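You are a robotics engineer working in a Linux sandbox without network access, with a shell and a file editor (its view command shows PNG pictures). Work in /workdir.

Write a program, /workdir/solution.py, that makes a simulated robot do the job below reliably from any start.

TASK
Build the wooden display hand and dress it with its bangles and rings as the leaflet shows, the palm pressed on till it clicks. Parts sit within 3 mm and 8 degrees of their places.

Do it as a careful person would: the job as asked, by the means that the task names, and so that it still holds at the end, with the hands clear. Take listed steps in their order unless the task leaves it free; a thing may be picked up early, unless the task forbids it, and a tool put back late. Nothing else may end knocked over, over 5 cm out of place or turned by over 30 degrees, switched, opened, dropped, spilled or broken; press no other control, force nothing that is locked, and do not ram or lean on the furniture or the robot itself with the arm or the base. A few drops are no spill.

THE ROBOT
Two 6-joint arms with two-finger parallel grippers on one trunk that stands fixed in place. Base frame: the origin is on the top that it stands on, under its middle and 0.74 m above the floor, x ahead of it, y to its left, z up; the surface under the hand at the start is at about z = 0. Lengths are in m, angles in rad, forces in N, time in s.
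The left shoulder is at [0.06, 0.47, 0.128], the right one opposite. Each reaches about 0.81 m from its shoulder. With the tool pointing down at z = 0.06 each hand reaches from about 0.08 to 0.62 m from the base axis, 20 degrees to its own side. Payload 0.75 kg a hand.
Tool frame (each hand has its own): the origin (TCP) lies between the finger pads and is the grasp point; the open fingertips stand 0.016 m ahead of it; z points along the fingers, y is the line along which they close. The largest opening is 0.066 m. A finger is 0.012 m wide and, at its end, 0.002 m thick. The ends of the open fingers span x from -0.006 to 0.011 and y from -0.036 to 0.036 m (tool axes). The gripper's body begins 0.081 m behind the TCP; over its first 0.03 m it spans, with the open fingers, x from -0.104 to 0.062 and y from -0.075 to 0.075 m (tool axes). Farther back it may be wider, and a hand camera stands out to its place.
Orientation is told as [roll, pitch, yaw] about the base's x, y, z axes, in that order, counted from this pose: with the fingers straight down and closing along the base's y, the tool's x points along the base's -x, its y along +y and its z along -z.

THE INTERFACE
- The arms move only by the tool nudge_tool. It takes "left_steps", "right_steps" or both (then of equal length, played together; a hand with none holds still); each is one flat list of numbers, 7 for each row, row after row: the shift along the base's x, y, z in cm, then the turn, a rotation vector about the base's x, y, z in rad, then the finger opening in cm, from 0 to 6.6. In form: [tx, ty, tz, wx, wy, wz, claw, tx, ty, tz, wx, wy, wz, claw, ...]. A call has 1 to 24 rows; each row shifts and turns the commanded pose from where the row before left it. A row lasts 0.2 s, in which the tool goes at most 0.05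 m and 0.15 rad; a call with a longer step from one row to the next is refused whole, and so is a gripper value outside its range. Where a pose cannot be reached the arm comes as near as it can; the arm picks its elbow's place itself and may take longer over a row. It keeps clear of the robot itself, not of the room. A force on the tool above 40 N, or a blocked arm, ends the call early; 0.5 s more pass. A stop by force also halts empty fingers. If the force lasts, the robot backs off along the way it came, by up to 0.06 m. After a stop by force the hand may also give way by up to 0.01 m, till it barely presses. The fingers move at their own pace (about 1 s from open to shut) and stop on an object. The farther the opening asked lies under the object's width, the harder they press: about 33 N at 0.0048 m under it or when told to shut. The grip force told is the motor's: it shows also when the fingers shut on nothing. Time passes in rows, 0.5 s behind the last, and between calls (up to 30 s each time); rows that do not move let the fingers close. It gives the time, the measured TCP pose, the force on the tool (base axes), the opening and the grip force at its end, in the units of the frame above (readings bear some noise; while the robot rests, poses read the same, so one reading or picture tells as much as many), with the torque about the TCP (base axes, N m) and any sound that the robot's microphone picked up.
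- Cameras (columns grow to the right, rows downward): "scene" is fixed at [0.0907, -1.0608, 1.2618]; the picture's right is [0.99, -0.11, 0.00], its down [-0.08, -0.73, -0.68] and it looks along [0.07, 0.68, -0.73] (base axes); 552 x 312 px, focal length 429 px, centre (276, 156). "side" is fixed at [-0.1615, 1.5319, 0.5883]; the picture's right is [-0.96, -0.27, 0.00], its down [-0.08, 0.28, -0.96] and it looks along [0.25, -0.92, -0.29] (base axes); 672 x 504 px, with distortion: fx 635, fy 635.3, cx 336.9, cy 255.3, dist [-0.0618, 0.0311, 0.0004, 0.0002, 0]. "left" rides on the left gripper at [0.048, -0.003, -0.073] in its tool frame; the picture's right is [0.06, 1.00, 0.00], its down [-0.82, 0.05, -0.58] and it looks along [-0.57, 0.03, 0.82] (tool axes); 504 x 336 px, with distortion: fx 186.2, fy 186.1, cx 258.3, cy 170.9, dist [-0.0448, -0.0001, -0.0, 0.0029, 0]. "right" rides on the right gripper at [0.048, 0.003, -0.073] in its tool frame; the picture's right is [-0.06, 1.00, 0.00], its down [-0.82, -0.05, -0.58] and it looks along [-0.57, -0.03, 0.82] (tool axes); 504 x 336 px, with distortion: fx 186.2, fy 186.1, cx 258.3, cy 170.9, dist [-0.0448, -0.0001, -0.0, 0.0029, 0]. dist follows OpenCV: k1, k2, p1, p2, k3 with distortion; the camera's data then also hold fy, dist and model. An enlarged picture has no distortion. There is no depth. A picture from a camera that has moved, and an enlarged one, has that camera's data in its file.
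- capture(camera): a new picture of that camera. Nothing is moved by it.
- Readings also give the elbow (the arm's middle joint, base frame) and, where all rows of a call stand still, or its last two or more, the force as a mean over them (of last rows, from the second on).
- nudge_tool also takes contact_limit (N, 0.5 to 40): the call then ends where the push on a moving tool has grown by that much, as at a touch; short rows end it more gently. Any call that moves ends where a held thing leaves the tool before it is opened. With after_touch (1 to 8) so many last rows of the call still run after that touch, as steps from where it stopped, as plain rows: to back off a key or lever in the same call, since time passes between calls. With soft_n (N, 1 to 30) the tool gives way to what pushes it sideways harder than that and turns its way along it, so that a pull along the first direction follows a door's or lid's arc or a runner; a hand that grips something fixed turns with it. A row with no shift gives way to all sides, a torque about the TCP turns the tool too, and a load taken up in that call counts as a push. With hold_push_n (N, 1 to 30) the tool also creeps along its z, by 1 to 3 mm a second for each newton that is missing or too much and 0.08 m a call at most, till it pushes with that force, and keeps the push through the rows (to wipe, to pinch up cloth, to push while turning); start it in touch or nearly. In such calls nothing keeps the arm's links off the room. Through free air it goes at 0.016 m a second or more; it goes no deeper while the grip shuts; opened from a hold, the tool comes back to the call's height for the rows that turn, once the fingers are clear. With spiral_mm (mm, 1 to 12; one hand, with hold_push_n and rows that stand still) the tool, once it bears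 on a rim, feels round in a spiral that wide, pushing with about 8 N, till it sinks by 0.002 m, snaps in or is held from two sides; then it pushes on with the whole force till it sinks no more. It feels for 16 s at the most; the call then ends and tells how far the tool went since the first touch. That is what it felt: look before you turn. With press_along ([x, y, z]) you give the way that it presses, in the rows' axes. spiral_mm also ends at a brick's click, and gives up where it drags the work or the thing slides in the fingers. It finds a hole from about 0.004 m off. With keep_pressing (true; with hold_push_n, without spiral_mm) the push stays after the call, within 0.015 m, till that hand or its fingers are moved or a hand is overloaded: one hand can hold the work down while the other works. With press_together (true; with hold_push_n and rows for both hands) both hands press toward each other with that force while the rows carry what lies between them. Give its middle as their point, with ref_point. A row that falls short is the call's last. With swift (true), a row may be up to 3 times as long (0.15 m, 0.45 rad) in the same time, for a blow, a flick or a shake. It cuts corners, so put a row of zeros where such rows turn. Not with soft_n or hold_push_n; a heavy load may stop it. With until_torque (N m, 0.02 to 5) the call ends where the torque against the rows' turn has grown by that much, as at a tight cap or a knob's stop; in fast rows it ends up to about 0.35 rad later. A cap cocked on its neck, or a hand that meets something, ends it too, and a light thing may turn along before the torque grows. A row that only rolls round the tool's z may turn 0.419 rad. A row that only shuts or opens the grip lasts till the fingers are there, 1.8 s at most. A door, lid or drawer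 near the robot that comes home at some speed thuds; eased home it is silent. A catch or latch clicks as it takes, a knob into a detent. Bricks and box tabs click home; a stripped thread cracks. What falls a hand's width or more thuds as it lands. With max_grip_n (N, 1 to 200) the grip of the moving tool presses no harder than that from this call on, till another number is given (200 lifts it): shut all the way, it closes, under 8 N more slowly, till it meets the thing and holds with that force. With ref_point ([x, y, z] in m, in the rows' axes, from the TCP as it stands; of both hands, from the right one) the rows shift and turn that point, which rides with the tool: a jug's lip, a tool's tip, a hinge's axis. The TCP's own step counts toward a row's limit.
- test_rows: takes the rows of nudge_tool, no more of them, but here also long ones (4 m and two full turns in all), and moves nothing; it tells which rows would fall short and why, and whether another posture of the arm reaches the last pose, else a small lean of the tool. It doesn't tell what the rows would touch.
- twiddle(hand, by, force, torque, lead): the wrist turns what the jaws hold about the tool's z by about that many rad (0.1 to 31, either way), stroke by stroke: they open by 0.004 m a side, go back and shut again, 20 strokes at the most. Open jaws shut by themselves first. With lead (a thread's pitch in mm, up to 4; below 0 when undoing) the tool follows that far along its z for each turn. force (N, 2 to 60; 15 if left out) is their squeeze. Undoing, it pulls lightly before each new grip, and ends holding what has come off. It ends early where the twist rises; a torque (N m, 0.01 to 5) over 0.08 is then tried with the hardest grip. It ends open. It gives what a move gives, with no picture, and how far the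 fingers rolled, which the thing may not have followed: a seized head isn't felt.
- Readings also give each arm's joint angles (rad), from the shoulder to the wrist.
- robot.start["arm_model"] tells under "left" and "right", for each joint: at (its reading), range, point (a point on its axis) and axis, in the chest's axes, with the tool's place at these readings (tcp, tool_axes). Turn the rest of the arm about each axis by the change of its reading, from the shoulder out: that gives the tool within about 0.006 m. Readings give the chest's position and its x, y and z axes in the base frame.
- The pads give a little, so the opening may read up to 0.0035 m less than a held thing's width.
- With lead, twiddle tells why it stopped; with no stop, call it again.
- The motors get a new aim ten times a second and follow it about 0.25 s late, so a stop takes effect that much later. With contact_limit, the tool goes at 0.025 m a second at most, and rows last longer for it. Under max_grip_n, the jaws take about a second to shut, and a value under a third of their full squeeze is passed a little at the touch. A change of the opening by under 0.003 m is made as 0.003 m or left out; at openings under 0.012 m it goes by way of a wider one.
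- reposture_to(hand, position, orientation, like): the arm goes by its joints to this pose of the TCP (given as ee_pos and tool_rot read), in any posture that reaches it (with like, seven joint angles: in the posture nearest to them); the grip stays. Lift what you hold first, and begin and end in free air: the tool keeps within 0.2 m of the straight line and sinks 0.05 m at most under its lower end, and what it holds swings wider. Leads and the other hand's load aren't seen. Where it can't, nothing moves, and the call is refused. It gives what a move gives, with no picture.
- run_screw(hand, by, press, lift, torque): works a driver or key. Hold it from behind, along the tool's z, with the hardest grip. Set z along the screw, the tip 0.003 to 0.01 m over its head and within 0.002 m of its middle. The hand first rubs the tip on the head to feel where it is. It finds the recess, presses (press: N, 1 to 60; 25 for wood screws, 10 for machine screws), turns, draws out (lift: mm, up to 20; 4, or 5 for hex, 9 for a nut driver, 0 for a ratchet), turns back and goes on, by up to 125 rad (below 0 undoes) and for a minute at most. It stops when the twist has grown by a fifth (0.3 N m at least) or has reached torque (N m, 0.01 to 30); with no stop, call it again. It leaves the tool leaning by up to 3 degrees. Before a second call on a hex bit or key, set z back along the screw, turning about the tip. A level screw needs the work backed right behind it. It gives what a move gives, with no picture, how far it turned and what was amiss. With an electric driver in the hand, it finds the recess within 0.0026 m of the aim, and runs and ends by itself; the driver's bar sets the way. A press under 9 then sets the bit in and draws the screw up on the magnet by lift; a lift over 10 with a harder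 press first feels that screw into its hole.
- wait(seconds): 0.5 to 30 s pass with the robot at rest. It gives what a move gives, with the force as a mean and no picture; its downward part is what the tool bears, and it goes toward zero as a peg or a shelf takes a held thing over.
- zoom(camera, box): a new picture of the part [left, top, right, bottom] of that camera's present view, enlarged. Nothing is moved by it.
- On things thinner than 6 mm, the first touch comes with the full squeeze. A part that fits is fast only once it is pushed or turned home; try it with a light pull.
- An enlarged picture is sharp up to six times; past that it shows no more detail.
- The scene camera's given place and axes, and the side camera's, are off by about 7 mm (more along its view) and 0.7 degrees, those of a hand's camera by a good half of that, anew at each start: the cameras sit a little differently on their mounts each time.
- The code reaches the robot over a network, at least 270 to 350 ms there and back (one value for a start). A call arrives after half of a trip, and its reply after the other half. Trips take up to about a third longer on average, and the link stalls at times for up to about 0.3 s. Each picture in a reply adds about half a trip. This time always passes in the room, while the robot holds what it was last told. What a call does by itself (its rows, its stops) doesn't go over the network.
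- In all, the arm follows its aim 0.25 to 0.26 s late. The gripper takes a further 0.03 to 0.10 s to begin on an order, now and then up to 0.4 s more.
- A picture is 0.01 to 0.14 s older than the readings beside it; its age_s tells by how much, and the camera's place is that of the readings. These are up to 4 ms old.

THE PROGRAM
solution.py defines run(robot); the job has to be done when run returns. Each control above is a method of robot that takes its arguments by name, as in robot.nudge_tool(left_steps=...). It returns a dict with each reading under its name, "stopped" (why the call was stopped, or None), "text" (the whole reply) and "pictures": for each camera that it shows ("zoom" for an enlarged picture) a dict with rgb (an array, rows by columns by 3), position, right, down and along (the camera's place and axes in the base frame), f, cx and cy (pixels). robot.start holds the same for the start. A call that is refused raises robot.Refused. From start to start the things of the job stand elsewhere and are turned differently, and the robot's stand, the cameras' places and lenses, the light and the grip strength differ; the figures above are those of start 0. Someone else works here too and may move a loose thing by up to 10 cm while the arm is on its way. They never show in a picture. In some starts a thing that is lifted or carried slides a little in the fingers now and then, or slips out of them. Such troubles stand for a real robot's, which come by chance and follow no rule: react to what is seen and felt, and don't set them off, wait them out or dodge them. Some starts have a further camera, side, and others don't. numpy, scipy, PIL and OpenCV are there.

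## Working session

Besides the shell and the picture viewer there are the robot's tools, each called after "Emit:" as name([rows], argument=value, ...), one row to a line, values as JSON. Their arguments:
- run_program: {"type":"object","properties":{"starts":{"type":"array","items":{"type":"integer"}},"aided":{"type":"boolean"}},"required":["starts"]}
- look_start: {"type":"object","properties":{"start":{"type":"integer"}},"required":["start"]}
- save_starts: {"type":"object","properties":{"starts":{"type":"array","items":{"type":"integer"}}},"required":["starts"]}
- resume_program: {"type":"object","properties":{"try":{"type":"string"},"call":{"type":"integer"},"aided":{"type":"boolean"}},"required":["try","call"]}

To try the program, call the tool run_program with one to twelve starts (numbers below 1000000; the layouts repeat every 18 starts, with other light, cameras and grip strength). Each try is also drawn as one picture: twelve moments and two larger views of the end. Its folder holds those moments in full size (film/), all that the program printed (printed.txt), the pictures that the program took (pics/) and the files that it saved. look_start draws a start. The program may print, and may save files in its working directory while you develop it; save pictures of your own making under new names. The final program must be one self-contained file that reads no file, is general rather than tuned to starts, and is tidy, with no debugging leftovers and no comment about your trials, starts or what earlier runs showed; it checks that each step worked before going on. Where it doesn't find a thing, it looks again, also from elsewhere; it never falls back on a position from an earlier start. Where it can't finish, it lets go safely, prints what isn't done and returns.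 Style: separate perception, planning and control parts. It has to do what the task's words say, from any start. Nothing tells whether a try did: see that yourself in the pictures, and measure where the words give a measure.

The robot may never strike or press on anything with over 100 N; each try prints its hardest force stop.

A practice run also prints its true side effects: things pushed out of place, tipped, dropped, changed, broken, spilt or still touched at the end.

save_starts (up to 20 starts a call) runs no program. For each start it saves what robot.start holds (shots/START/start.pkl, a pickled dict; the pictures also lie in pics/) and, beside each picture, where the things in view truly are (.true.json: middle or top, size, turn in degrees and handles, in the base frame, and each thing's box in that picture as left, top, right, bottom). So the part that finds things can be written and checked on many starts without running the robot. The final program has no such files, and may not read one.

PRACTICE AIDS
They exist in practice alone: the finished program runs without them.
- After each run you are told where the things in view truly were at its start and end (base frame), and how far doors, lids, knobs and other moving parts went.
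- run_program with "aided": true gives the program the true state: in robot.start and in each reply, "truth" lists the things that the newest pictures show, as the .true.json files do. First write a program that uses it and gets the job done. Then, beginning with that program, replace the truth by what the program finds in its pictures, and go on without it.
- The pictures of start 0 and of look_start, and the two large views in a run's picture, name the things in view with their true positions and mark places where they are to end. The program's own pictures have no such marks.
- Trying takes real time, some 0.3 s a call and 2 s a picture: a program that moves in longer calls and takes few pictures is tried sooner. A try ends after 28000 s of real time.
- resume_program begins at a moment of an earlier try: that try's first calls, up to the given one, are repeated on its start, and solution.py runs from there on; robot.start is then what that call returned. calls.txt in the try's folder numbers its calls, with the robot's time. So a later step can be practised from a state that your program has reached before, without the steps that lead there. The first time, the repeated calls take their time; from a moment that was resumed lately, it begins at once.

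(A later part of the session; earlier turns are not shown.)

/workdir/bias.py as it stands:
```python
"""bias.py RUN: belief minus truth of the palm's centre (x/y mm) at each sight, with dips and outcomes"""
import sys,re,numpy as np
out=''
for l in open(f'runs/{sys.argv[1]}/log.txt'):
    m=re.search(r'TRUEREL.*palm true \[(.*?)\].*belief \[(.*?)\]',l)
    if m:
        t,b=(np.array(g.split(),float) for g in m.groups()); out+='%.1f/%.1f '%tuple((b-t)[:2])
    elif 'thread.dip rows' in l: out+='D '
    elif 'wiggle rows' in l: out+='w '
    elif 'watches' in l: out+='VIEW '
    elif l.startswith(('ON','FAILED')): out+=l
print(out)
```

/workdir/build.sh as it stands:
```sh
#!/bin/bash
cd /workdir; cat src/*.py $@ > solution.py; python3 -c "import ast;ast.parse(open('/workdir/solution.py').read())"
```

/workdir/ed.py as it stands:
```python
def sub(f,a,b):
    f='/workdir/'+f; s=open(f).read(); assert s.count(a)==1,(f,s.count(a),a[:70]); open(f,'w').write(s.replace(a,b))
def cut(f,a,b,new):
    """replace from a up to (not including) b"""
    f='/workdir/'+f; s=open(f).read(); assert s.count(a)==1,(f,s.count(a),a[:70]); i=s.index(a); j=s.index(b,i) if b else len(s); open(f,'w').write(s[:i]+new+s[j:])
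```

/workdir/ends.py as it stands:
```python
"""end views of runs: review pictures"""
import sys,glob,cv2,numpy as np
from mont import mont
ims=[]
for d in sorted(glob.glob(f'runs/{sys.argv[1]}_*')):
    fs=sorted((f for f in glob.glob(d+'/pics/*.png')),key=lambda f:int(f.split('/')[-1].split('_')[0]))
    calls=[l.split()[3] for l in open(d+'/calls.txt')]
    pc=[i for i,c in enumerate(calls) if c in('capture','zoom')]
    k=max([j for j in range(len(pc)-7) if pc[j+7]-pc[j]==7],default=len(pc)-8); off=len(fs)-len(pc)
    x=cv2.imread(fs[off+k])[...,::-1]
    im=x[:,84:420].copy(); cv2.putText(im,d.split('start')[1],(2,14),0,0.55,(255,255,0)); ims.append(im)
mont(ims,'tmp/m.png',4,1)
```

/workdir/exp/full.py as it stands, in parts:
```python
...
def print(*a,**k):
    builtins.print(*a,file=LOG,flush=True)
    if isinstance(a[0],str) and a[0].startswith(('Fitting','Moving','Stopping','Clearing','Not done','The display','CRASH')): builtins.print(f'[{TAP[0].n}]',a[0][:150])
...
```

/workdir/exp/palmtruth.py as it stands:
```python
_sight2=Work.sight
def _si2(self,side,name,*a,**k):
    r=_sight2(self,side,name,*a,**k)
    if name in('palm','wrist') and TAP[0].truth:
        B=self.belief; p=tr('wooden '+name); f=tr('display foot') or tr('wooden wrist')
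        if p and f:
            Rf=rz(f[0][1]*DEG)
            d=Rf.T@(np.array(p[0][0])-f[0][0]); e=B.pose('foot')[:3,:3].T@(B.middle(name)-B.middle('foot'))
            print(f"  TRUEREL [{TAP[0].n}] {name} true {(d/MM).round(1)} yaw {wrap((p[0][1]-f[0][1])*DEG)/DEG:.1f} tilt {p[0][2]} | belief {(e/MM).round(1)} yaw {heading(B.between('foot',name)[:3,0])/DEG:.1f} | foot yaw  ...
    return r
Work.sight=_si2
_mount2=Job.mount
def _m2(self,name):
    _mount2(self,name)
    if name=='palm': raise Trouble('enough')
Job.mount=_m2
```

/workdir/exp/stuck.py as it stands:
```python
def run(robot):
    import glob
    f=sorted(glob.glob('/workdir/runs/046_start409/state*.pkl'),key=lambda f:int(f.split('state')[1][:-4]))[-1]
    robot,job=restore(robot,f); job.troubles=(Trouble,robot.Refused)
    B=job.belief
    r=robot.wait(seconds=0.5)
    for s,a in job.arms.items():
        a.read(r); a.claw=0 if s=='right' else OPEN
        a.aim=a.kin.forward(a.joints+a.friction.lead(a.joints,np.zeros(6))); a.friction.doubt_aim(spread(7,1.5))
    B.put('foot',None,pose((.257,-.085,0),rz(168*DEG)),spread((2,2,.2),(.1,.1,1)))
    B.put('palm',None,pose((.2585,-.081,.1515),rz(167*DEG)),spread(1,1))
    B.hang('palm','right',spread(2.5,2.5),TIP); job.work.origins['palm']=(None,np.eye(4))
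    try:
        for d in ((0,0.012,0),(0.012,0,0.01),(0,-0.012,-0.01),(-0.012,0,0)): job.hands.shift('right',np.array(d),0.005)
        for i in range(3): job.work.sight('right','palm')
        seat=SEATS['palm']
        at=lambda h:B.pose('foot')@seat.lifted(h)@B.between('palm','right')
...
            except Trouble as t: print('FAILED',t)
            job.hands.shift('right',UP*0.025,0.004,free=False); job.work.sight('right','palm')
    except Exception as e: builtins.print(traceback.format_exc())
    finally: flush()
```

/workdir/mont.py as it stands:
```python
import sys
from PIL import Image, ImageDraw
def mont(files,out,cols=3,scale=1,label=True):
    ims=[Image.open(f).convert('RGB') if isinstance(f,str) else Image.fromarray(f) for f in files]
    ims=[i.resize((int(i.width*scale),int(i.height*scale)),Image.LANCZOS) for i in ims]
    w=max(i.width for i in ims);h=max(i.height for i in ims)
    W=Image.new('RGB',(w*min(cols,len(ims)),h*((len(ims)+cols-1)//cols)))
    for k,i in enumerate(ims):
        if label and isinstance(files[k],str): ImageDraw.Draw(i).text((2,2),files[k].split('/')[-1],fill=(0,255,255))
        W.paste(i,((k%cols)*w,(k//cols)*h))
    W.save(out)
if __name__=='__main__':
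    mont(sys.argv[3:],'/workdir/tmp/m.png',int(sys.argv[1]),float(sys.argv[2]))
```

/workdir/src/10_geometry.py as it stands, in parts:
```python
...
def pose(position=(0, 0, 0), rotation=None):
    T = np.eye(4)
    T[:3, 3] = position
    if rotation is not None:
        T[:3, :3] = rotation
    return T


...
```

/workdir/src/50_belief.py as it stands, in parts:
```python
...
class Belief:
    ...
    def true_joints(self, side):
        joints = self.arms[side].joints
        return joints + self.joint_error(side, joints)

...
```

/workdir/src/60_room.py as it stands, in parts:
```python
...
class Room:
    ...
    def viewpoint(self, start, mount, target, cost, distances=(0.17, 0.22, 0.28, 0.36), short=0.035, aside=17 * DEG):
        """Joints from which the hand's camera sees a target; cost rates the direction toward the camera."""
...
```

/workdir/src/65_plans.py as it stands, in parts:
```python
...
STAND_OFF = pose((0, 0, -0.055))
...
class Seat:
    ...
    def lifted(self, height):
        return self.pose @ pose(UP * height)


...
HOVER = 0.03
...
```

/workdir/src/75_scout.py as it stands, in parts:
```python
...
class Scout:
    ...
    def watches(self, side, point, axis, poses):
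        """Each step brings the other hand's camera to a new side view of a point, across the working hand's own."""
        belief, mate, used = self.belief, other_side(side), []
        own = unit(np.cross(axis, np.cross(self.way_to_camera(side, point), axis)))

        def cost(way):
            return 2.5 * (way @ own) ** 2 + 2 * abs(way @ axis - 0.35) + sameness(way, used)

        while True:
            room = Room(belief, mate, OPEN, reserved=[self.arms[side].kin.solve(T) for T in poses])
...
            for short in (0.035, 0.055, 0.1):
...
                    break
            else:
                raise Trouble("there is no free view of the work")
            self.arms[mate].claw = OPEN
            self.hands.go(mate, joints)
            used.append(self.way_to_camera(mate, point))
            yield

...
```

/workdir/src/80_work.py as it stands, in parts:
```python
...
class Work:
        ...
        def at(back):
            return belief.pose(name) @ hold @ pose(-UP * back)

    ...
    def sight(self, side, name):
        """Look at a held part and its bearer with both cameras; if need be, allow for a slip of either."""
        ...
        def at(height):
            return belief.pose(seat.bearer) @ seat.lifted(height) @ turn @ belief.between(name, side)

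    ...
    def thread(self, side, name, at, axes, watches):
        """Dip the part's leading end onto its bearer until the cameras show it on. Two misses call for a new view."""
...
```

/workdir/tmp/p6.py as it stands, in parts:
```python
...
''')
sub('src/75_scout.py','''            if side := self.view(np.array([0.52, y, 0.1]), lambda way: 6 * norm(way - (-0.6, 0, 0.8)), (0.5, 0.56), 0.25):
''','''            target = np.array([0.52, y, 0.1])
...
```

```bash
cd /workdir && cp bak/solution045.py solution.py; python3 bias.py 049_start409; python3 bias.py 050_start409
```

```text
0.7/-0.9 0.2/-0.3 -0.1/-1.0 -0.1/-0.1 D 0.1/0.7 ON
0.2/1.0 0.9/1.2 D 1.5/1.9 ON
1.2/1.8 0.6/3.2 D 1.3/1.8 1.1/1.8 D 1.1/2.6 w 1.4/2.9 1.0/2.5 D 1.6/2.6 w 1.4/3.1 1.2/3.1 D 1.4/3.4 w 0.9/3.4 1.2/3.1 D 1.6/3.1 w 1.4/2.8 1.3/3.2 D 1.6/2.6 w 1.4/3.4 0.9/2.7 D 1.1/3.1 w 1.3/3.2 FAILED the palm did not go on
1.1/2.8 
-0.3/0.4 -0.6/0.9 -1.0/0.6 -0.1/0.3 D -0.3/-0.1 -0.2/0.5 D 0.1/0.4 w -0.2/-0.5 -0.4/-0.8 D 0.4/1.0 w 0.7/1.7 ON
1.4/2.3 1.5/2.3 D 1.0/2.8 ON
1.8/2.3 2.3/2.6 D 2.4/2.5 w 1.5/3.2 2.5/2.4 D 1.8/2.5 w 2.0/3.4 1.4/2.8 D 1.7/2.5 w 1.8/2.9 1.4/2.3 D 1.9/2.3 w 1.9/2.6 2.4/2.8 D 2.0/2.5 w 1.7/2.3 2.6/2.7 D 2.2/3.3 w 1.8/3.1 2.0/3.6 D 1.9/2.9 w 2.5/2.9 1.8/3.1 D 2.0/3.4 w 3.1/3.5 FAILED the palm did not go on
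2.9/2.8 2.6/2.6 D 3.2/3.5 w 2.4/3.1 2.5/3.2 D 2.9/2.6 w 1.8/0.4 0.9/1.0 D 1.2/1.1 ON
1.0/0.6 1.1/0.9 D 1.1/1.4 ON
1.2/0.9 1.7/1.2 D 1.0/1.8 w 1.7/1.5 2.1/1.6 D 1.4/2.0 w 1.9/2.1 2.5/1.6 D 2.4/1.9 w 1.0/0.3 1.4/-0.1 D 1.1/-0.9 w 0.4/-0.7 1.1/-0.4 D 0.4/-0.3 ON
1.0/0.1 0.9/-1.1 D 0.6/0.2 ON
1.1/0.2 0.8/-0.6 D 0.4/-0.9 ON
1.5/0.0 1.4/-0.7 D 1.4/-0.5 ON
1.0/-0.2 
```

```bash
cd /workdir && python3 - <<'EOF'
from ed import *
sub('src/75_scout.py','''            options = (room.viewpoint(belief.true_joints(mate), belief.locals[mate + " camera"], point, cost, short=short)
                       for short in (0.035, 0.055, 0.1))
            if (joints := next((option for option in options if option is not None), None)) is None:
                raise''','''            start, mount = belief.true_joints(mate), belief.locals[mate + " camera"]
            for short in (0.035, 0.055, 0.1):
                if (joints := room.viewpoint(start, mount, point, cost, short=short)) is not None:
                    break
            else:
                raise''')
sub('exp/stuck.py','''        for k in range(9):
            try: job.work.thread('right','palm',at,B.pose('foot')[:3,:3],iter(range(99))); print('ON')''','''        for k in range(7):
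            mouth=B.pose('foot')@seat.lifted(seat.entry)
            W=job.scout.watches('right',mouth[:3,3],mouth[:3,2],[at(seat.entry+HOVER),at(0),at(0)@STAND_OFF]); next(W)
            for i in range(5): job.work.sight('right','palm')
            try: job.work.thread('right','palm',at,B.pose('foot')[:3,:3],W); print('ON')''')
EOF
./build.sh exp/rig.py exp/full.py exp/palmtruth.py exp/stuck.py; awk 'length>120{print FILENAME": "FNR}' src/*.py
```

```text
(no output)
```

Emit:
resume_program(try="045_start409", call=368, aided=true)

```text
start 409: the program ran to its end; ended at 982 s after 304 calls; force stops 0; side effects: show palm is still touched; picture: runs/051_start409/film.png
truly, at the start (base frame, m): display foot middle [0.219, -0.151, 0.06], turned 1.0 degrees; wooden wrist middle [0.404, -0.333, 0.038], turned 21.0 degrees; resin bangle middle [0.286, -0.348, 0.008], turned 167.0 degrees; resin bangle middle [0.426, -0.04, 0.008], turned 63.0 degrees; resin bangle middle [0.413, -0.438, 0.008], turned 59.0 degrees; wooden thumb middle [0.256, 0.3, 0.009], turned 168.0 degrees; medium wooden finger middle [0.24, 0.243, 0.049], turned -102.0 degrees; long wooden finger middle [0.222, 0.159, 0.056], turned -102.0 degrees; medium wooden finger middle [0.205, 0.074, 0.049], turned -102.0 degrees; short wooden finger middle [0.231, 0.201, 0.041], turned -102.0 degrees; band ring middle [0.165, 0.17, 0.023], turned -102.0 degrees; band ring middle [0.151, 0.102, 0.023], turned -102.0 degrees; band ring middle [0.179, 0.239, 0.023], turned -102.0 degrees; wooden palm middle [0.437, -0.21, 0.015], turned -169.0 degrees; leaflet middle [0.566, 0.247, 0.133], turned -80.0 degrees; peg board middle [0.19, 0.165, 0.012], turned -102.0 degrees
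truly, at the end (base frame, m): display foot middle [0.256, -0.085, 0.06], turned 168.0 degrees; wooden wrist middle [0.257, -0.084, 0.058], turned 75.0 degrees; resin bangle middle [0.256, -0.084, 0.028], turned 108.0 degrees; resin bangle middle [0.256, -0.085, 0.043], turned 9.0 degrees; resin bangle middle [0.256, -0.084, 0.058], turned 28.0 degrees; wooden thumb middle [0.256, 0.3, 0.009], turned 168.0 degrees; medium wooden finger middle [0.24, 0.243, 0.049], turned -102.0 degrees; long wooden finger middle [0.222, 0.159, 0.056], turned -102.0 degrees; medium wooden finger middle [0.205, 0.074, 0.049], turned -102.0 degrees; short wooden finger middle [0.231, 0.201, 0.041], turned -102.0 degrees; band ring middle [0.165, 0.17, 0.023], turned -102.0 degrees; band ring middle [0.151, 0.102, 0.023], turned -102.0 degrees; band ring middle [0.179, 0.239, 0.023], turned -102.0 degrees; wooden palm middle [0.271, -0.086, 0.184], turned 165.0 degrees; peg board middle [0.19, 0.165, 0.012], turned -102.0 degrees; leaflet middle [0.566, 0.247, 0.133], turned -80.0 degrees
```

```bash
cd /workdir && cp bak/solution045.py solution.py; python3 bias.py 051_start409
```

```text
-0.3/0.4 -0.7/1.0 -1.1/0.3 VIEW -0.3/0.5 0.0/0.6 0.3/0.6 -0.4/0.6 -0.2/0.6 -0.1/0.9 D 0.2/-1.7 -0.4/-1.1 D 0.6/-1.1 w 0.0/-0.9 ON
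0.6/-0.4 VIEW 0.6/0.6 0.9/0.8 2.1/1.8 2.4/2.1 2.5/2.3 2.3/2.0 D 1.9/2.1 w 1.4/2.0 2.1/2.6 D 1.9/2.6 w 2.1/2.0 VIEW VIEW VIEW VIEW VIEW 0.7/0.6 D -0.2/0.3 ON
0.6/0.7 VIEW VIEW VIEW VIEW VIEW 0.5/0.4 0.6/0.8 0.8/1.3 1.0/1.6 1.3/1.8 1.3/2.4 D 1.6/2.1 w 1.8/2.0 2.4/3.0 D 1.9/2.6 w 2.0/2.3 VIEW VIEW 0.8/1.1 D 0.2/0.5 w -0.2/0.4 0.2/0.7 D 0.3/-0.1 w -0.2/-0.6 VIEW VIEW -1.1/0.2 D 0.4/-0.3 ON
0.6/-1.2 VIEW VIEW 1.1/0.5 1.1/0.9 1.4/1.5 1.6/1.9 1.7/2.0 2.0/1.9 D 1.4/1.8 ON
1.9/1.6 VIEW 2.4/2.4 2.5/2.3 2.6/2.3 2.8/2.4 2.9/2.7 2.4/2.0 D 2.1/2.6 w 2.8/2.9 2.9/2.4 D 2.4/1.9 w 2.8/2.3 VIEW VIEW 1.4/0.7 D 1.0/-0.3 ON
1.4/-0.1 VIEW VIEW VIEW VIEW 0.5/0.6 0.7/1.0 0.9/1.1 1.0/1.3 1.1/1.3 1.5/1.7 D 0.6/-0.1 1.0/0.5 D 0.6/-0.6 ON
1.1/0.2 VIEW 1.3/-0.2 1.1/0.9 1.3/1.3 1.2/1.4 1.2/1.2 1.4/0.8 D 0.2/-0.6 ON
1.3/0.0 
```

```bash
cd /workdir && ./build.sh && cp solution.py bak/solution052.py && rm -rf bak/src052 && cp -r src bak/src052 && diff bak/solution045.py solution.py | head -120; grep -n "#" solution.py | grep -v "====" | cut -c1-140; grep -nE "open\(|truth|pickle|imwrite|\.watch\(" solution.py; python3 -m pyflakes solution.py 2>&1 | head
```

```text
934,938c934,942
<         """Find a thing and all that it rests on again; they may have given a little."""
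<         stand = [*self.belief.bearers(name), name]
<         self.belief.loosen(stand[0], spread((0.3, 0.3, 0.05), (0.03, 0.03, 0.15)))
<         self.belief.loosen(name, spread((0.15, 0.15, 0.03), 0.1))
<         return [self.confirm(picture, thing) for thing in stand][-1]
---
>         """Find a thing and all that it rests on again; they may have given a little. A glimpse of a bearer counts."""
>         belief, bearers = self.belief, self.belief.bearers(name)
>         belief.loosen([*bearers, name][0], spread((0.3, 0.3, 0), (0, 0, 0.15)))
>         belief.loosen(name, spread((0.15, 0.15, 0.03), 0.1))
>         for bearer in bearers:
>             fit = self.track(picture, bearer)
>             if not self.accept(bearer, fit, 0.55) and fit.support > 0.9 and fit.surprise < 4:
>                 belief.absorb(bearer, fit)
>         return self.confirm(picture, name)
1861a1866,1870
> def sameness(way, used):
>     """The cost of looking from nearly the same direction again."""
>     return sum(3 * max(way @ other, 0) ** 4 for other in used)
> 
> 
1889,1890c1898
<             side = self.view(target, lambda way: cost(way) + sum(3 * max(way @ other, 0) ** 4 for other in used),
<                              (0.24, 0.3, 0.38), short)
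---
>             side = self.view(target, lambda way: cost(way) + sameness(way, used), (0.24, 0.3, 0.38), short)
1898,1900c1906,1908
<     def watch(self, side, point, axis, poses):
<         """Bring the other hand's camera to see a point from the side, across the working hand's own view."""
<         belief, mate = self.belief, other_side(side)
---
>     def watches(self, side, point, axis, poses):
>         """Each step brings the other hand's camera to a new side view of a point, across the working hand's own."""
>         belief, mate, used = self.belief, other_side(side), []
1902,1910c1910,1925
<         room = Room(belief, mate, OPEN, reserved=[self.arms[side].kin.solve(T) for T in poses])
<         for short in (0.035, 0.055, 0.1):
<             joints = room.viewpoint(belief.true_joints(mate), belief.locals[mate + " camera"], point,
<                                     lambda way: 2.5 * (way @ own) ** 2 + 2 * abs(way @ axis - 0.35), short=short)
<             if joints is not None:
<                 self.arms[mate].claw = OPEN
<                 self.hands.go(mate, joints)
<                 return
<         raise Trouble("there is no free view of the work")
---
> 
>         def cost(way):
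>             return 2.5 * (way @ own) ** 2 + 2 * abs(way @ axis - 0.35) + sameness(way, used)
> 
>         while True:
>             room = Room(belief, mate, OPEN, reserved=[self.arms[side].kin.solve(T) for T in poses])
>             start, mount = belief.true_joints(mate), belief.locals[mate + " camera"]
>             for short in (0.035, 0.055, 0.1):
>                 if (joints := room.viewpoint(start, mount, point, cost, short=short)) is not None:
>                     break
>             else:
>                 raise Trouble("there is no free view of the work")
>             self.arms[mate].claw = OPEN
>             self.hands.go(mate, joints)
>             used.append(self.way_to_camera(mate, point))
>             yield
2162c2177,2178
<         self.scout.watch(side, mouth[:3, 3], mouth[:3, 2], poses)
---
>         watches = self.scout.watches(side, mouth[:3, 3], mouth[:3, 2], poses)
>         next(watches)
2165c2181
<         self.thread(side, name, at, mouth[:3, :3])
---
>         self.thread(side, name, at, mouth[:3, :3], watches)
2170,2171c2186,2187
<     def thread(self, side, name, at, axes):
<         """Dip the part's leading end onto its bearer until the cameras show that it has gone on."""
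---
>     def thread(self, side, name, at, axes, watches):
>         """Dip the part's leading end onto its bearer until the cameras show it on. Two misses call for a new view."""
2173c2189
<         for attempt in range(7):
---
>         for attempt in range(8):
2176a2193,2194
>             if attempt and attempt % 2 == 0:
>                 next(watches)
19:# Geometry
114:# Kinematics
179:# Shapes of the kit and of the jaws, in mm
336:# The things on the table
382:# Perception: pictures and outlines
596:# Perception: colours on the table
669:# Perception: what is believed about the arms, the cameras and the things
848:# Perception: following the known things
960:# Perception: finding things
1185:# Planning: free space, paths and viewpoints
1352:# Planning: grasps, seats and the place of the foot
1394:        height = length * (0.65 if name == "little" else 0.55)  # On a finger the tips close between two knuckles.
1614:# Control: one arm
1862:# Control: looking around
2028:# Control: the steps of the work
2241:# Control: the job
python3.13: No module named pyflakes
```

Emit:
run_program(starts=[500,501,502,503,504,505,512,513,514,515,516,517])

```text
start 500: the program ran to its end; ended at 881 s after 584 calls; force stops 0; side effects: none; picture: runs/052_start500/film.png
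truly, at the start (base frame, m): display foot middle [0.222, -0.059, 0.06], turned -165.0 degrees; wooden wrist middle [0.416, -0.147, 0.038], turned 5.0 degrees; resin bangle middle [0.453, -0.452, 0.008], turned -178.0 degrees; resin bangle middle [0.166, -0.224, 0.008], turned 146.0 degrees; resin bangle middle [0.527, -0.21, 0.008], turned 30.0 degrees; wooden thumb middle [0.283, -0.171, 0.032], turned -50.0 degrees; medium wooden finger middle [0.376, 0.252, 0.049], turned -85.0 degrees; long wooden finger middle [0.383, 0.166, 0.056], turned -85.0 degrees; medium wooden finger middle [0.39, 0.08, 0.049], turned -85.0 degrees; short wooden finger middle [0.379, 0.209, 0.041], turned -85.0 degrees; band ring middle [0.324, 0.161, 0.023], turned -85.0 degrees; band ring middle [0.33, 0.091, 0.023], turned -85.0 degrees; band ring middle [0.318, 0.231, 0.023], turned -85.0 degrees; wooden palm middle [0.312, -0.347, 0.015], turned 101.0 degrees; peg board middle [0.349, 0.163, 0.012], turned -85.0 degrees; leaflet middle [0.635, 0.129, 0.133], turned -94.0 degrees
truly, at the end (base frame, m): display foot middle [0.196, 0.075, 0.06], turned -179.0 degrees; wooden wrist middle [0.196, 0.076, 0.058], turned 40.0 degrees; resin bangle middle [0.196, 0.076, 0.028], turned -178.0 degrees; resin bangle middle [0.197, 0.076, 0.043], turned 42.0 degrees; resin bangle middle [0.198, 0.075, 0.058], turned 13.0 degrees; wooden thumb middle [0.269, 0.075, 0.172], turned -154.0 degrees; medium wooden finger middle [0.231, 0.075, 0.211], turned -151.0 degrees; long wooden finger middle [0.208, 0.075, 0.221], turned -13.0 degrees; medium wooden finger middle [0.185, 0.075, 0.211], turned -17.0 degrees; short wooden finger middle [0.162, 0.075, 0.2], turned -107.0 degrees;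 band ring middle [0.231, 0.075, 0.189], turned -141.0 degrees; band ring middle [0.184, 0.076, 0.189], turned 78.0 degrees; band ring middle [0.184, 0.075, 0.198], turned 3.0 degrees; wooden palm middle [0.21, 0.075, 0.141], turned -180.0 degrees; peg board middle [0.35, 0.163, 0.012], turned -85.0 degrees
The display hand is built and dressed.

start 501: the program ran to its end; ended at 982 s after 627 calls; force stops 0; side effects: none; picture: runs/052_start501/film.png
truly, at the start (base frame, m): display foot middle [0.156, 0.036, 0.06], turned 7.0 degrees; wooden wrist middle [0.285, 0.17, 0.038], turned -175.0 degrees; resin bangle middle [0.174, -0.244, 0.008], turned 64.0 degrees; resin bangle middle [0.359, 0.009, 0.008], turned -169.0 degrees; resin bangle middle [0.433, -0.194, 0.008], turned -103.0 degrees; wooden thumb middle [0.311, 0.406, 0.032], turned 49.0 degrees; medium wooden finger middle [0.198, 0.351, 0.049], turned -87.0 degrees; long wooden finger middle [0.203, 0.265, 0.056], turned -87.0 degrees; medium wooden finger middle [0.207, 0.18, 0.049], turned -87.0 degrees; short wooden finger middle [0.2, 0.308, 0.041], turned -87.0 degrees; band ring middle [0.144, 0.262, 0.023], turned -87.0 degrees; band ring middle [0.147, 0.192, 0.023], turned -87.0 degrees; band ring middle [0.14, 0.332, 0.023], turned -87.0 degrees; wooden palm middle [0.298, -0.152, 0.015], turned 92.0 degrees; necklace case middle [0.56, -0.44, 0.053], turned -87.0 degrees; necklace case middle [0.56, -0.44, 0.018], turned -94.0 degrees
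truly, at the end (base frame, m): display foot middle [0.164, 0.044, 0.06], turned 170.0 degrees; wooden wrist middle [0.164, 0.045, 0.058], turned 159.0 degrees; resin bangle middle [0.165, 0.045, 0.028], turned -21.0 degrees; resin bangle middle [0.165, 0.043, 0.043], turned -133.0 degrees; resin bangle middle [0.164, 0.043, 0.058], turned -138.0 degrees; wooden thumb middle [0.235, 0.027, 0.172], turned 76.0 degrees; medium wooden finger middle [0.198, 0.035, 0.211], turned -20.0 degrees; long wooden finger middle [0.175, 0.041, 0.221], turned -25.0 degrees; medium wooden finger middle [0.153, 0.046, 0.211], turned -13.0 degrees; short wooden finger middle [0.13, 0.051, 0.2], turned -22.0 degrees; band ring middle [0.198, 0.036, 0.189], turned 78.0 degrees; band ring middle [0.152, 0.047, 0.189], turned -79.0 degrees; band ring middle [0.153, 0.047, 0.198], turned 64.0 degrees; wooden palm middle [0.178, 0.04, 0.141], turned 166.0 degrees; leaflet middle [0.508, 0.328, 0.133], turned -97.0 degrees; peg board middle [0.168, 0.264, 0.012], turned -87.0 degrees
The display hand is built and dressed.

start 502: the program ran to its end; ended at 1015 s after 652 calls; force stops 0; side effects: none; picture: runs/052_start502/film.png
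truly, at the start (base frame, m): display foot middle [0.396, -0.05, 0.06], turned 14.0 degrees; wooden wrist middle [0.229, -0.391, 0.038], turned 34.0 degrees; resin bangle middle [0.127, -0.149, 0.008], turned 13.0 degrees; resin bangle middle [0.26, -0.282, 0.008], turned -103.0 degrees; resin bangle middle [0.373, -0.362, 0.008], turned -13.0 degrees; wooden thumb middle [0.254, 0.032, 0.032], turned -155.0 degrees; medium wooden finger middle [0.196, 0.315, 0.049], turned -65.0 degrees; long wooden finger middle [0.233, 0.237, 0.056], turned -65.0 degrees; medium wooden finger middle [0.27, 0.16, 0.049], turned -65.0 degrees; short wooden finger middle [0.215, 0.276, 0.041], turned -65.0 degrees; band ring middle [0.18, 0.212, 0.023], turned -65.0 degrees; band ring middle [0.21, 0.149, 0.023], turned -65.0 degrees; band ring middle [0.15, 0.276, 0.023], turned -65.0 degrees; wooden palm middle [0.42, -0.205, 0.015], turned 170.0 degrees; peg board middle [0.203, 0.223, 0.012], turned -65.0 degrees; leaflet middle [0.602, 0.322, 0.133], turned -95.0 degrees
truly, at the end (base frame, m): display foot middle [0.352, -0.053, 0.06], turned 149.0 degrees; wooden wrist middle [0.353, -0.052, 0.058], turned -17.0 degrees; resin bangle middle [0.354, -0.051, 0.028], turned 100.0 degrees; resin bangle middle [0.352, -0.052, 0.043], turned -106.0 degrees; resin bangle middle [0.353, -0.054, 0.058], turned -12.0 degrees; wooden thumb middle [0.414, -0.092, 0.172], turned 176.0 degrees; medium wooden finger middle [0.381, -0.072, 0.211], turned 8.0 degrees; long wooden finger middle [0.362, -0.059, 0.221], turned -167.0 degrees; medium wooden finger middle [0.343, -0.047, 0.211], turned -96.0 degrees; short wooden finger middle [0.324, -0.034, 0.2], turned -130.0 degrees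; band ring middle [0.382, -0.072, 0.189], turned -28.0 degrees; band ring middle [0.343, -0.047, 0.19], turned -154.0 degrees; band ring middle [0.342, -0.047, 0.199], turned -104.0 degrees; wooden palm middle [0.364, -0.061, 0.141], turned 147.0 degrees; peg board middle [0.201, 0.226, 0.012], turned -64.0 degrees; leaflet middle [0.602, 0.322, 0.133], turned -95.0 degrees
The display hand is built and dressed.

start 503: the program ran to its end; ended at 1255 s after 791 calls; force stops 0; side effects: none; picture: runs/052_start503/film.png
truly, at the start (base frame, m): display foot middle [0.354, 0.035, 0.06], turned -96.0 degrees; wooden wrist middle [0.185, -0.027, 0.038], turned 49.0 degrees; resin bangle middle [0.214, -0.242, 0.008], turned -141.0 degrees; resin bangle middle [0.108, -0.124, 0.008], turned -1.0 degrees; resin bangle middle [0.396, -0.322, 0.008], turned 65.0 degrees; wooden thumb middle [0.173, 0.047, 0.032], turned 53.0 degrees; medium wooden finger middle [0.285, 0.327, 0.049], turned -105.0 degrees; long wooden finger middle [0.262, 0.244, 0.056], turned -105.0 degrees; medium wooden finger middle [0.239, 0.161, 0.049], turned -105.0 degrees; short wooden finger middle [0.274, 0.285, 0.041], turned -105.0 degrees; band ring middle [0.205, 0.259, 0.023], turned -105.0 degrees; band ring middle [0.187, 0.192, 0.023], turned -105.0 degrees; band ring middle [0.224, 0.327, 0.023], turned -105.0 degrees; wooden palm middle [0.373, -0.162, 0.015], turned 21.0 degrees; necklace case middle [0.61, -0.44, 0.053], turned -87.0 degrees; necklace case middle [0.61, -0.44, 0.018], turned -94.0 degrees
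truly, at the end (base frame, m): display foot middle [0.279, 0.041, 0.06], turned -170.0 degrees; wooden wrist middle [0.279, 0.042, 0.058], turned 65.0 degrees; resin bangle middle [0.279, 0.042, 0.028], turned 142.0 degrees; resin bangle middle [0.28, 0.042, 0.043], turned 60.0 degrees; resin bangle middle [0.279, 0.043, 0.058], turned 46.0 degrees; wooden thumb middle [0.351, 0.057, 0.172], turned -86.0 degrees; medium wooden finger middle [0.313, 0.049, 0.211], turned -92.0 degrees; long wooden finger middle [0.29, 0.044, 0.221], turned -68.0 degrees; medium wooden finger middle [0.268, 0.039, 0.211], turned 13.0 degrees; short wooden finger middle [0.246, 0.034, 0.2], turned 109.0 degrees; band ring middle [0.314, 0.049, 0.189], turned -64.0 degrees; band ring middle [0.267, 0.039, 0.189], turned -87.0 degrees; band ring middle [0.267, 0.038, 0.198], turned -142.0 degrees; wooden palm middle [0.293, 0.044, 0.141], turned -168.0 degrees; leaflet middle [0.528, 0.393, 0.133], turned -96.0 degrees; peg board middle [0.23, 0.253, 0.012], turned -105.0 degrees
The middle is no longer in its place.
The little is no longer in its place.
The display hand is built and dressed.

start 504: the program ran to its end; ended at 952 s after 618 calls; force stops 0; side effects: none; picture: runs/052_start504/film.png
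truly, at the start (base frame, m): display foot middle [0.314, 0.021, 0.06], turned 60.0 degrees; wooden wrist middle [0.111, 0.251, 0.038], turned -161.0 degrees; resin bangle middle [0.403, -0.148, 0.008], turned -28.0 degrees; resin bangle middle [0.165, -0.046, 0.008], turned 79.0 degrees; resin bangle middle [0.2, -0.257, 0.008], turned -170.0 degrees; wooden thumb middle [0.072, 0.034, 0.032], turned 154.0 degrees; medium wooden finger middle [0.255, 0.349, 0.049], turned -62.0 degrees; long wooden finger middle [0.295, 0.273, 0.056], turned -62.0 degrees; medium wooden finger middle [0.335, 0.197, 0.049], turned -62.0 degrees; short wooden finger middle [0.275, 0.311, 0.041], turned -62.0 degrees; band ring middle [0.243, 0.245, 0.023], turned -62.0 degrees; band ring middle [0.276, 0.184, 0.023], turned -62.0 degrees; band ring middle [0.21, 0.307, 0.023], turned -62.0 degrees; wooden palm middle [0.36, -0.349, 0.015], turned 178.0 degrees; necklace case middle [0.56, -0.44, 0.053], turned -87.0 degrees; necklace case middle [0.56, -0.44, 0.018], turned -94.0 degrees
truly, at the end (base frame, m): display foot middle [0.29, 0.032, 0.06], turned 145.0 degrees; wooden wrist middle [0.289, 0.032, 0.058], turned -136.0 degrees; resin bangle middle [0.288, 0.032, 0.028], turned 28.0 degrees; resin bangle middle [0.289, 0.031, 0.043], turned 137.0 degrees; resin bangle middle [0.29, 0.032, 0.058], turned -53.0 degrees; wooden thumb middle [0.347, -0.013, 0.172], turned 21.0 degrees; medium wooden finger middle [0.317, 0.011, 0.211], turned -145.0 degrees; long wooden finger middle [0.298, 0.025, 0.221], turned -28.0 degrees; medium wooden finger middle [0.281, 0.039, 0.211], turned -117.0 degrees; short wooden finger middle [0.262, 0.053, 0.2], turned -138.0 degrees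; band ring middle [0.317, 0.011, 0.189], turned -106.0 degrees; band ring middle [0.281, 0.039, 0.189], turned -12.0 degrees; band ring middle [0.281, 0.04, 0.198], turned -132.0 degrees; wooden palm middle [0.301, 0.023, 0.141], turned 142.0 degrees; leaflet middle [0.505, 0.338, 0.133], turned -90.0 degrees; peg board middle [0.266, 0.257, 0.012], turned -62.0 degrees
The display hand is built and dressed.

start 505: the program ran to its end; ended at 1040 s after 663 calls; force stops 0; side effects: none; picture: runs/052_start505/film.png
truly, at the start (base frame, m): display foot middle [0.351, 0.036, 0.06], turned 15.0 degrees; wooden wrist middle [0.184, -0.035, 0.038], turned -27.0 degrees; resin bangle middle [0.181, -0.344, 0.008], turned 95.0 degrees; resin bangle middle [0.182, -0.195, 0.008], turned -2.0 degrees; resin bangle middle [0.566, -0.181, 0.008], turned -139.0 degrees; wooden thumb middle [0.396, 0.196, 0.032], turned 31.0 degrees; medium wooden finger middle [0.275, 0.348, 0.049], turned -73.0 degrees; long wooden finger middle [0.3, 0.266, 0.056], turned -73.0 degrees; medium wooden finger middle [0.325, 0.183, 0.049], turned -73.0 degrees; short wooden finger middle [0.288, 0.307, 0.041], turned -73.0 degrees; band ring middle [0.244, 0.249, 0.023], turned -73.0 degrees; band ring middle [0.264, 0.182, 0.023], turned -73.0 degrees; band ring middle [0.223, 0.316, 0.023], turned -73.0 degrees; wooden palm middle [0.381, -0.104, 0.015], turned -14.0 degrees; necklace case middle [0.66, -0.44, 0.053], turned -87.0 degrees; leaflet middle [0.584, 0.372, 0.133], turned -97.0 degrees
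truly, at the end (base frame, m): display foot middle [0.285, 0.039, 0.06], turned 105.0 degrees; wooden wrist middle [0.286, 0.039, 0.058], turned -12.0 degrees; resin bangle middle [0.286, 0.039, 0.028], turned -129.0 degrees; resin bangle middle [0.286, 0.039, 0.043], turned 63.0 degrees; resin bangle middle [0.286, 0.039, 0.058], turned -91.0 degrees; wooden thumb middle [0.303, -0.032, 0.172], turned 67.0 degrees; medium wooden finger middle [0.293, 0.006, 0.211], turned -57.0 degrees; long wooden finger middle [0.288, 0.028, 0.221], turned -59.0 degrees; medium wooden finger middle [0.283, 0.05, 0.211], turned -46.0 degrees; short wooden finger middle [0.277, 0.073, 0.2], turned -137.0 degrees; band ring middle [0.292, 0.006, 0.189], turned -148.0 degrees; band ring middle [0.282, 0.05, 0.189], turned -137.0 degrees; band ring middle [0.282, 0.05, 0.198], turned -169.0 degrees; wooden palm middle [0.288, 0.026, 0.141], turned 104.0 degrees; peg board middle [0.266, 0.257, 0.012], turned -73.0 degrees; leaflet middle [0.584, 0.372, 0.133], turned -97.0 degrees
The display hand is built and dressed.

start 512: the program ran to its end; ended at 817 s after 545 calls; force stops 0; side effects: none; picture: runs/052_start512/film.png
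truly, at the start (base frame, m): display foot middle [0.272, -0.022, 0.06], turned 114.0 degrees; wooden wrist middle [0.139, -0.184, 0.038], turned 77.0 degrees; resin bangle middle [0.231, -0.367, 0.008], turned -142.0 degrees; resin bangle middle [0.368, -0.48, 0.008], turned -122.0 degrees; resin bangle middle [0.49, -0.232, 0.008], turned -73.0 degrees; wooden thumb middle [0.407, 0.013, 0.032], turned -65.0 degrees; medium wooden finger middle [0.262, 0.271, 0.049], turned -110.0 degrees; long wooden finger middle [0.233, 0.19, 0.056], turned -110.0 degrees; medium wooden finger middle [0.205, 0.109, 0.049], turned -110.0 degrees; short wooden finger middle [0.248, 0.231, 0.041], turned -110.0 degrees; band ring middle [0.178, 0.21, 0.023], turned -110.0 degrees; band ring middle [0.154, 0.144, 0.023], turned -110.0 degrees; band ring middle [0.201, 0.276, 0.023], turned -110.0 degrees; wooden palm middle [0.341, -0.218, 0.015], turned -160.0 degrees; peg board middle [0.202, 0.202, 0.012], turned -110.0 degrees; leaflet middle [0.57, 0.189, 0.133], turned -88.0 degrees
truly, at the end (base frame, m): display foot middle [0.272, -0.022, 0.06], turned 114.0 degrees; wooden wrist middle [0.273, -0.022, 0.058], turned 60.0 degrees; resin bangle middle [0.272, -0.022, 0.028], turned -13.0 degrees; resin bangle middle [0.273, -0.021, 0.043], turned -39.0 degrees; resin bangle middle [0.272, -0.021, 0.058], turned 29.0 degrees; wooden thumb middle [0.302, -0.089, 0.172], turned -145.0 degrees; medium wooden finger middle [0.286, -0.054, 0.211], turned -98.0 degrees; long wooden finger middle [0.277, -0.033, 0.221], turned -157.0 degrees; medium wooden finger middle [0.268, -0.012, 0.211], turned -74.0 degrees; short wooden finger middle [0.259, 0.009, 0.2], turned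 -87.0 degrees; band ring middle [0.286, -0.055, 0.189], turned -110.0 degrees; band ring middle [0.268, -0.012, 0.189], turned -54.0 degrees; band ring middle [0.268, -0.012, 0.198], turned -74.0 degrees; wooden palm middle [0.278, -0.035, 0.141], turned 114.0 degrees; peg board middle [0.2, 0.202, 0.012], turned -109.0 degrees; necklace case middle [0.61, -0.49, 0.053], turned -87.0 degrees
The display hand is built and dressed.

start 513: the program ran to its end; ended at 1001 s after 633 calls; force stops 0; side effects: none; picture: runs/052_start513/film.png
truly, at the start (base frame, m): display foot middle [0.442, -0.006, 0.06], turned 18.0 degrees; wooden wrist middle [0.122, -0.28, 0.038], turned -91.0 degrees; resin bangle middle [0.248, -0.396, 0.008], turned 40.0 degrees; resin bangle middle [0.282, -0.238, 0.008], turned 174.0 degrees; resin bangle middle [0.476, -0.311, 0.008], turned 141.0 degrees; wooden thumb middle [0.385, 0.131, 0.032], turned 44.0 degrees; medium wooden finger middle [0.284, 0.339, 0.049], turned -92.0 degrees; long wooden finger middle [0.281, 0.253, 0.056], turned -92.0 degrees; medium wooden finger middle [0.278, 0.167, 0.049], turned -92.0 degrees; short wooden finger middle [0.282, 0.296, 0.041], turned -92.0 degrees; band ring middle [0.222, 0.255, 0.023], turned -92.0 degrees; band ring middle [0.22, 0.185, 0.023], turned -92.0 degrees; band ring middle [0.224, 0.325, 0.023], turned -92.0 degrees; wooden palm middle [0.256, -0.032, 0.015], turned 45.0 degrees; leaflet middle [0.537, 0.369, 0.133], turned -89.0 degrees; peg board middle [0.247, 0.254, 0.012], turned -92.0 degrees
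truly, at the end (base frame, m): display foot middle [0.445, -0.008, 0.06], turned 91.0 degrees; wooden wrist middle [0.446, -0.008, 0.058], turned 134.0 degrees; resin bangle middle [0.446, -0.008, 0.028], turned 158.0 degrees; resin bangle middle [0.445, -0.009, 0.043], turned 89.0 degrees; resin bangle middle [0.446, -0.008, 0.058], turned -173.0 degrees; wooden thumb middle [0.442, -0.081, 0.172], turned -42.0 degrees; medium wooden finger middle [0.444, -0.043, 0.211], turned 3.0 degrees; long wooden finger middle [0.444, -0.02, 0.221], turned 163.0 degrees; medium wooden finger middle [0.446, 0.004, 0.211], turned 9.0 degrees; short wooden finger middle [0.447, 0.026, 0.2], turned 120.0 degrees; band ring middle [0.444, -0.044, 0.189], turned -96.0 degrees; band ring middle [0.445, 0.004, 0.189], turned -37.0 degrees; band ring middle [0.445, 0.003, 0.198], turned -78.0 degrees; wooden palm middle [0.444, -0.022, 0.141], turned 87.0 degrees; leaflet middle [0.537, 0.369, 0.133], turned -89.0 degrees; peg board middle [0.247, 0.254, 0.012], turned -92.0 degrees
The display hand is built and dressed.

start 514: the program ran to its end; ended at 993 s after 635 calls; force stops 0; side effects: none; picture: runs/052_start514/film.png
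truly, at the start (base frame, m): display foot middle [0.251, -0.08, 0.06], turned -135.0 degrees; wooden wrist middle [0.286, -0.235, 0.038], turned -128.0 degrees; resin bangle middle [0.192, -0.26, 0.008], turned -171.0 degrees; resin bangle middle [0.089, -0.322, 0.008], turned 12.0 degrees; resin bangle middle [0.472, -0.236, 0.008], turned 11.0 degrees; wooden thumb middle [0.287, 0.093, 0.032], turned -119.0 degrees; medium wooden finger middle [0.207, 0.265, 0.049], turned -125.0 degrees; long wooden finger middle [0.157, 0.194, 0.056], turned -125.0 degrees; medium wooden finger middle [0.108, 0.123, 0.049], turned -125.0 degrees; short wooden finger middle [0.182, 0.229, 0.041], turned -125.0 degrees; band ring middle [0.109, 0.228, 0.023], turned -125.0 degrees; band ring middle [0.069, 0.17, 0.023], turned -125.0 degrees; band ring middle [0.149, 0.285, 0.023], turned -125.0 degrees; wooden palm middle [0.263, -0.387, 0.015], turned -159.0 degrees; leaflet middle [0.527, 0.105, 0.133], turned -83.0 degrees; peg board middle [0.13, 0.213, 0.012], turned -125.0 degrees
truly, at the end (base frame, m): display foot middle [0.203, -0.016, 0.06], turned -163.0 degrees; wooden wrist middle [0.202, -0.015, 0.058], turned -84.0 degrees; resin bangle middle [0.204, -0.015, 0.028], turned 114.0 degrees; resin bangle middle [0.202, -0.015, 0.043], turned -150.0 degrees; resin bangle middle [0.202, -0.016, 0.058], turned -16.0 degrees; wooden thumb middle [0.272, 0.009, 0.172], turned -39.0 degrees; medium wooden finger middle [0.236, -0.004, 0.211], turned -97.0 degrees; long wooden finger middle [0.214, -0.012, 0.221], turned -92.0 degrees; medium wooden finger middle [0.192, -0.02, 0.211], turned -165.0 degrees; short wooden finger middle [0.171, -0.027, 0.2], turned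 -102.0 degrees; band ring middle [0.236, -0.004, 0.189], turned 64.0 degrees; band ring middle [0.192, -0.02, 0.189], turned 166.0 degrees; band ring middle [0.193, -0.019, 0.198], turned -126.0 degrees; wooden palm middle [0.216, -0.011, 0.141], turned -160.0 degrees; peg board middle [0.13, 0.213, 0.012], turned -125.0 degrees; necklace case middle [0.61, -0.49, 0.053], turned -87.0 degrees
Fitting the blue ring: the jaws did not close on the blue ring.
The display hand is built and dressed.

start 515: the program ran to its end; ended at 987 s after 635 calls; force stops 0; side effects: none; picture: runs/052_start515/film.png
truly, at the start (base frame, m): display foot middle [0.404, -0.096, 0.06], turned -102.0 degrees; wooden wrist middle [0.136, -0.321, 0.038], turned -14.0 degrees; resin bangle middle [0.218, -0.495, 0.008], turned -50.0 degrees; resin bangle middle [0.376, -0.364, 0.008], turned 121.0 degrees; resin bangle middle [0.342, -0.506, 0.008], turned 85.0 degrees; wooden thumb middle [0.207, -0.041, 0.032], turned 71.0 degrees; medium wooden finger middle [0.213, 0.24, 0.049], turned -61.0 degrees; long wooden finger middle [0.255, 0.165, 0.056], turned -61.0 degrees; medium wooden finger middle [0.297, 0.09, 0.049], turned -61.0 degrees; short wooden finger middle [0.234, 0.202, 0.041], turned -61.0 degrees; band ring middle [0.204, 0.136, 0.023], turned -61.0 degrees; band ring middle [0.238, 0.075, 0.023], turned -61.0 degrees; band ring middle [0.169, 0.197, 0.023], turned -61.0 degrees; wooden palm middle [0.211, -0.191, 0.015], turned 40.0 degrees; peg board middle [0.226, 0.149, 0.012], turned -61.0 degrees; leaflet middle [0.594, 0.243, 0.133], turned -107.0 degrees
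truly, at the end (base frame, m): display foot middle [0.353, -0.079, 0.06], turned 155.0 degrees; wooden wrist middle [0.354, -0.078, 0.058], turned -122.0 degrees; resin bangle middle [0.355, -0.079, 0.028], turned -148.0 degrees; resin bangle middle [0.354, -0.078, 0.043], turned 50.0 degrees; resin bangle middle [0.353, -0.078, 0.058], turned 16.0 degrees; wooden thumb middle [0.418, -0.113, 0.172], turned 52.0 degrees; medium wooden finger middle [0.384, -0.095, 0.211], turned -170.0 degrees; long wooden finger middle [0.363, -0.085, 0.221], turned -154.0 degrees; medium wooden finger middle [0.343, -0.074, 0.211], turned -125.0 degrees; short wooden finger middle [0.323, -0.063, 0.2], turned 51.0 degrees; band ring middle [0.383, -0.096, 0.189], turned -10.0 degrees; band ring middle [0.344, -0.073, 0.189], turned -168.0 degrees; band ring middle [0.344, -0.073, 0.198], turned -151.0 degrees; wooden palm middle [0.366, -0.086, 0.141], turned 152.0 degrees; peg board middle [0.226, 0.148, 0.012], turned -61.0 degrees; leaflet middle [0.594, 0.243, 0.133], turned -107.0 degrees
The display hand is built and dressed.

start 516: the program ran to its end; ended at 869 s after 577 calls; force stops 0; side effects: none; picture: runs/052_start516/film.png
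truly, at the start (base frame, m): display foot middle [0.386, 0.025, 0.06], turned 146.0 degrees; wooden wrist middle [0.313, -0.143, 0.038], turned -3.0 degrees; resin bangle middle [0.279, -0.337, 0.008], turned -93.0 degrees; resin bangle middle [0.042, -0.278, 0.008], turned -100.0 degrees; resin bangle middle [0.463, -0.163, 0.008], turned -96.0 degrees; wooden thumb middle [0.205, 0.249, 0.032], turned 60.0 degrees; medium wooden finger middle [0.339, 0.372, 0.049], turned -74.0 degrees; long wooden finger middle [0.364, 0.29, 0.056], turned -74.0 degrees; medium wooden finger middle [0.388, 0.207, 0.049], turned -74.0 degrees; short wooden finger middle [0.352, 0.331, 0.041], turned -74.0 degrees; band ring middle [0.307, 0.273, 0.023], turned -74.0 degrees; band ring middle [0.327, 0.206, 0.023], turned -74.0 degrees; band ring middle [0.287, 0.34, 0.023], turned -74.0 degrees; wooden palm middle [0.14, -0.104, 0.015], turned -150.0 degrees; peg board middle [0.332, 0.28, 0.012], turned -74.0 degrees; leaflet middle [0.564, 0.403, 0.133], turned -100.0 degrees
truly, at the end (base frame, m): display foot middle [0.386, 0.025, 0.06], turned 146.0 degrees; wooden wrist middle [0.387, 0.026, 0.058], turned 31.0 degrees; resin bangle middle [0.387, 0.027, 0.028], turned 22.0 degrees; resin bangle middle [0.387, 0.025, 0.043], turned 43.0 degrees; resin bangle middle [0.387, 0.027, 0.058], turned -36.0 degrees; wooden thumb middle [0.446, -0.017, 0.172], turned -41.0 degrees; medium wooden finger middle [0.415, 0.006, 0.211], turned -159.0 degrees; long wooden finger middle [0.396, 0.019, 0.221], turned -58.0 degrees; medium wooden finger middle [0.377, 0.032, 0.211], turned -54.0 degrees; short wooden finger middle [0.358, 0.045, 0.2], turned -149.0 degrees; band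 ring middle [0.415, 0.006, 0.189], turned 37.0 degrees; band ring middle [0.377, 0.032, 0.19], turned -114.0 degrees; band ring middle [0.376, 0.031, 0.199], turned 178.0 degrees; wooden palm middle [0.398, 0.017, 0.141], turned 145.0 degrees; peg board middle [0.332, 0.281, 0.012], turned -73.0 degrees; leaflet middle [0.564, 0.403, 0.133], turned -100.0 degrees
The display hand is built and dressed.

start 517: the program ran to its end; ended at 1017 s after 628 calls; force stops 0; side effects: none; picture: runs/052_start517/film.png
truly, at the start (base frame, m): display foot middle [0.219, -0.151, 0.06], turned 1.0 degrees; wooden wrist middle [0.404, -0.333, 0.038], turned 21.0 degrees; resin bangle middle [0.286, -0.348, 0.008], turned 167.0 degrees; resin bangle middle [0.426, -0.04, 0.008], turned 63.0 degrees; resin bangle middle [0.413, -0.438, 0.008], turned 59.0 degrees; wooden thumb middle [0.256, 0.3, 0.009], turned 168.0 degrees; medium wooden finger middle [0.24, 0.243, 0.049], turned -102.0 degrees; long wooden finger middle [0.222, 0.159, 0.056], turned -102.0 degrees; medium wooden finger middle [0.205, 0.074, 0.049], turned -102.0 degrees; short wooden finger middle [0.231, 0.201, 0.041], turned -102.0 degrees; band ring middle [0.165, 0.17, 0.023], turned -102.0 degrees; band ring middle [0.151, 0.102, 0.023], turned -102.0 degrees; band ring middle [0.179, 0.239, 0.023], turned -102.0 degrees; wooden palm middle [0.437, -0.21, 0.015], turned -169.0 degrees; peg board middle [0.19, 0.165, 0.012], turned -102.0 degrees; leaflet middle [0.566, 0.247, 0.133], turned -80.0 degrees
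truly, at the end (base frame, m): display foot middle [0.25, -0.079, 0.06], turned 171.0 degrees; wooden wrist middle [0.25, -0.077, 0.058], turned 73.0 degrees; resin bangle middle [0.25, -0.078, 0.028], turned 161.0 degrees; resin bangle middle [0.251, -0.075, 0.043], turned 22.0 degrees; resin bangle middle [0.251, -0.076, 0.058], turned 25.0 degrees; wooden thumb middle [0.323, -0.085, 0.172], turned 55.0 degrees; medium wooden finger middle [0.284, -0.082, 0.211], turned -13.0 degrees; long wooden finger middle [0.261, -0.08, 0.221], turned -154.0 degrees; medium wooden finger middle [0.239, -0.077, 0.211], turned -124.0 degrees; short wooden finger middle [0.216, -0.075, 0.2], turned 38.0 degrees; band ring middle [0.284, -0.082, 0.19], turned -41.0 degrees; band ring middle [0.239, -0.078, 0.189], turned 156.0 degrees; band ring middle [0.239, -0.077, 0.198], turned 176.0 degrees; wooden palm middle [0.264, -0.08, 0.141], turned 175.0 degrees; peg board middle [0.189, 0.165, 0.012], turned -101.0 degrees; leaflet middle [0.566, 0.247, 0.133], turned -80.0 degrees
The display hand is built and dressed.
```

```bash
cd /workdir && python3 ends.py 052 && cp tmp/m.png tmp/ends052.png && echo ok
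```

```text
ok
```

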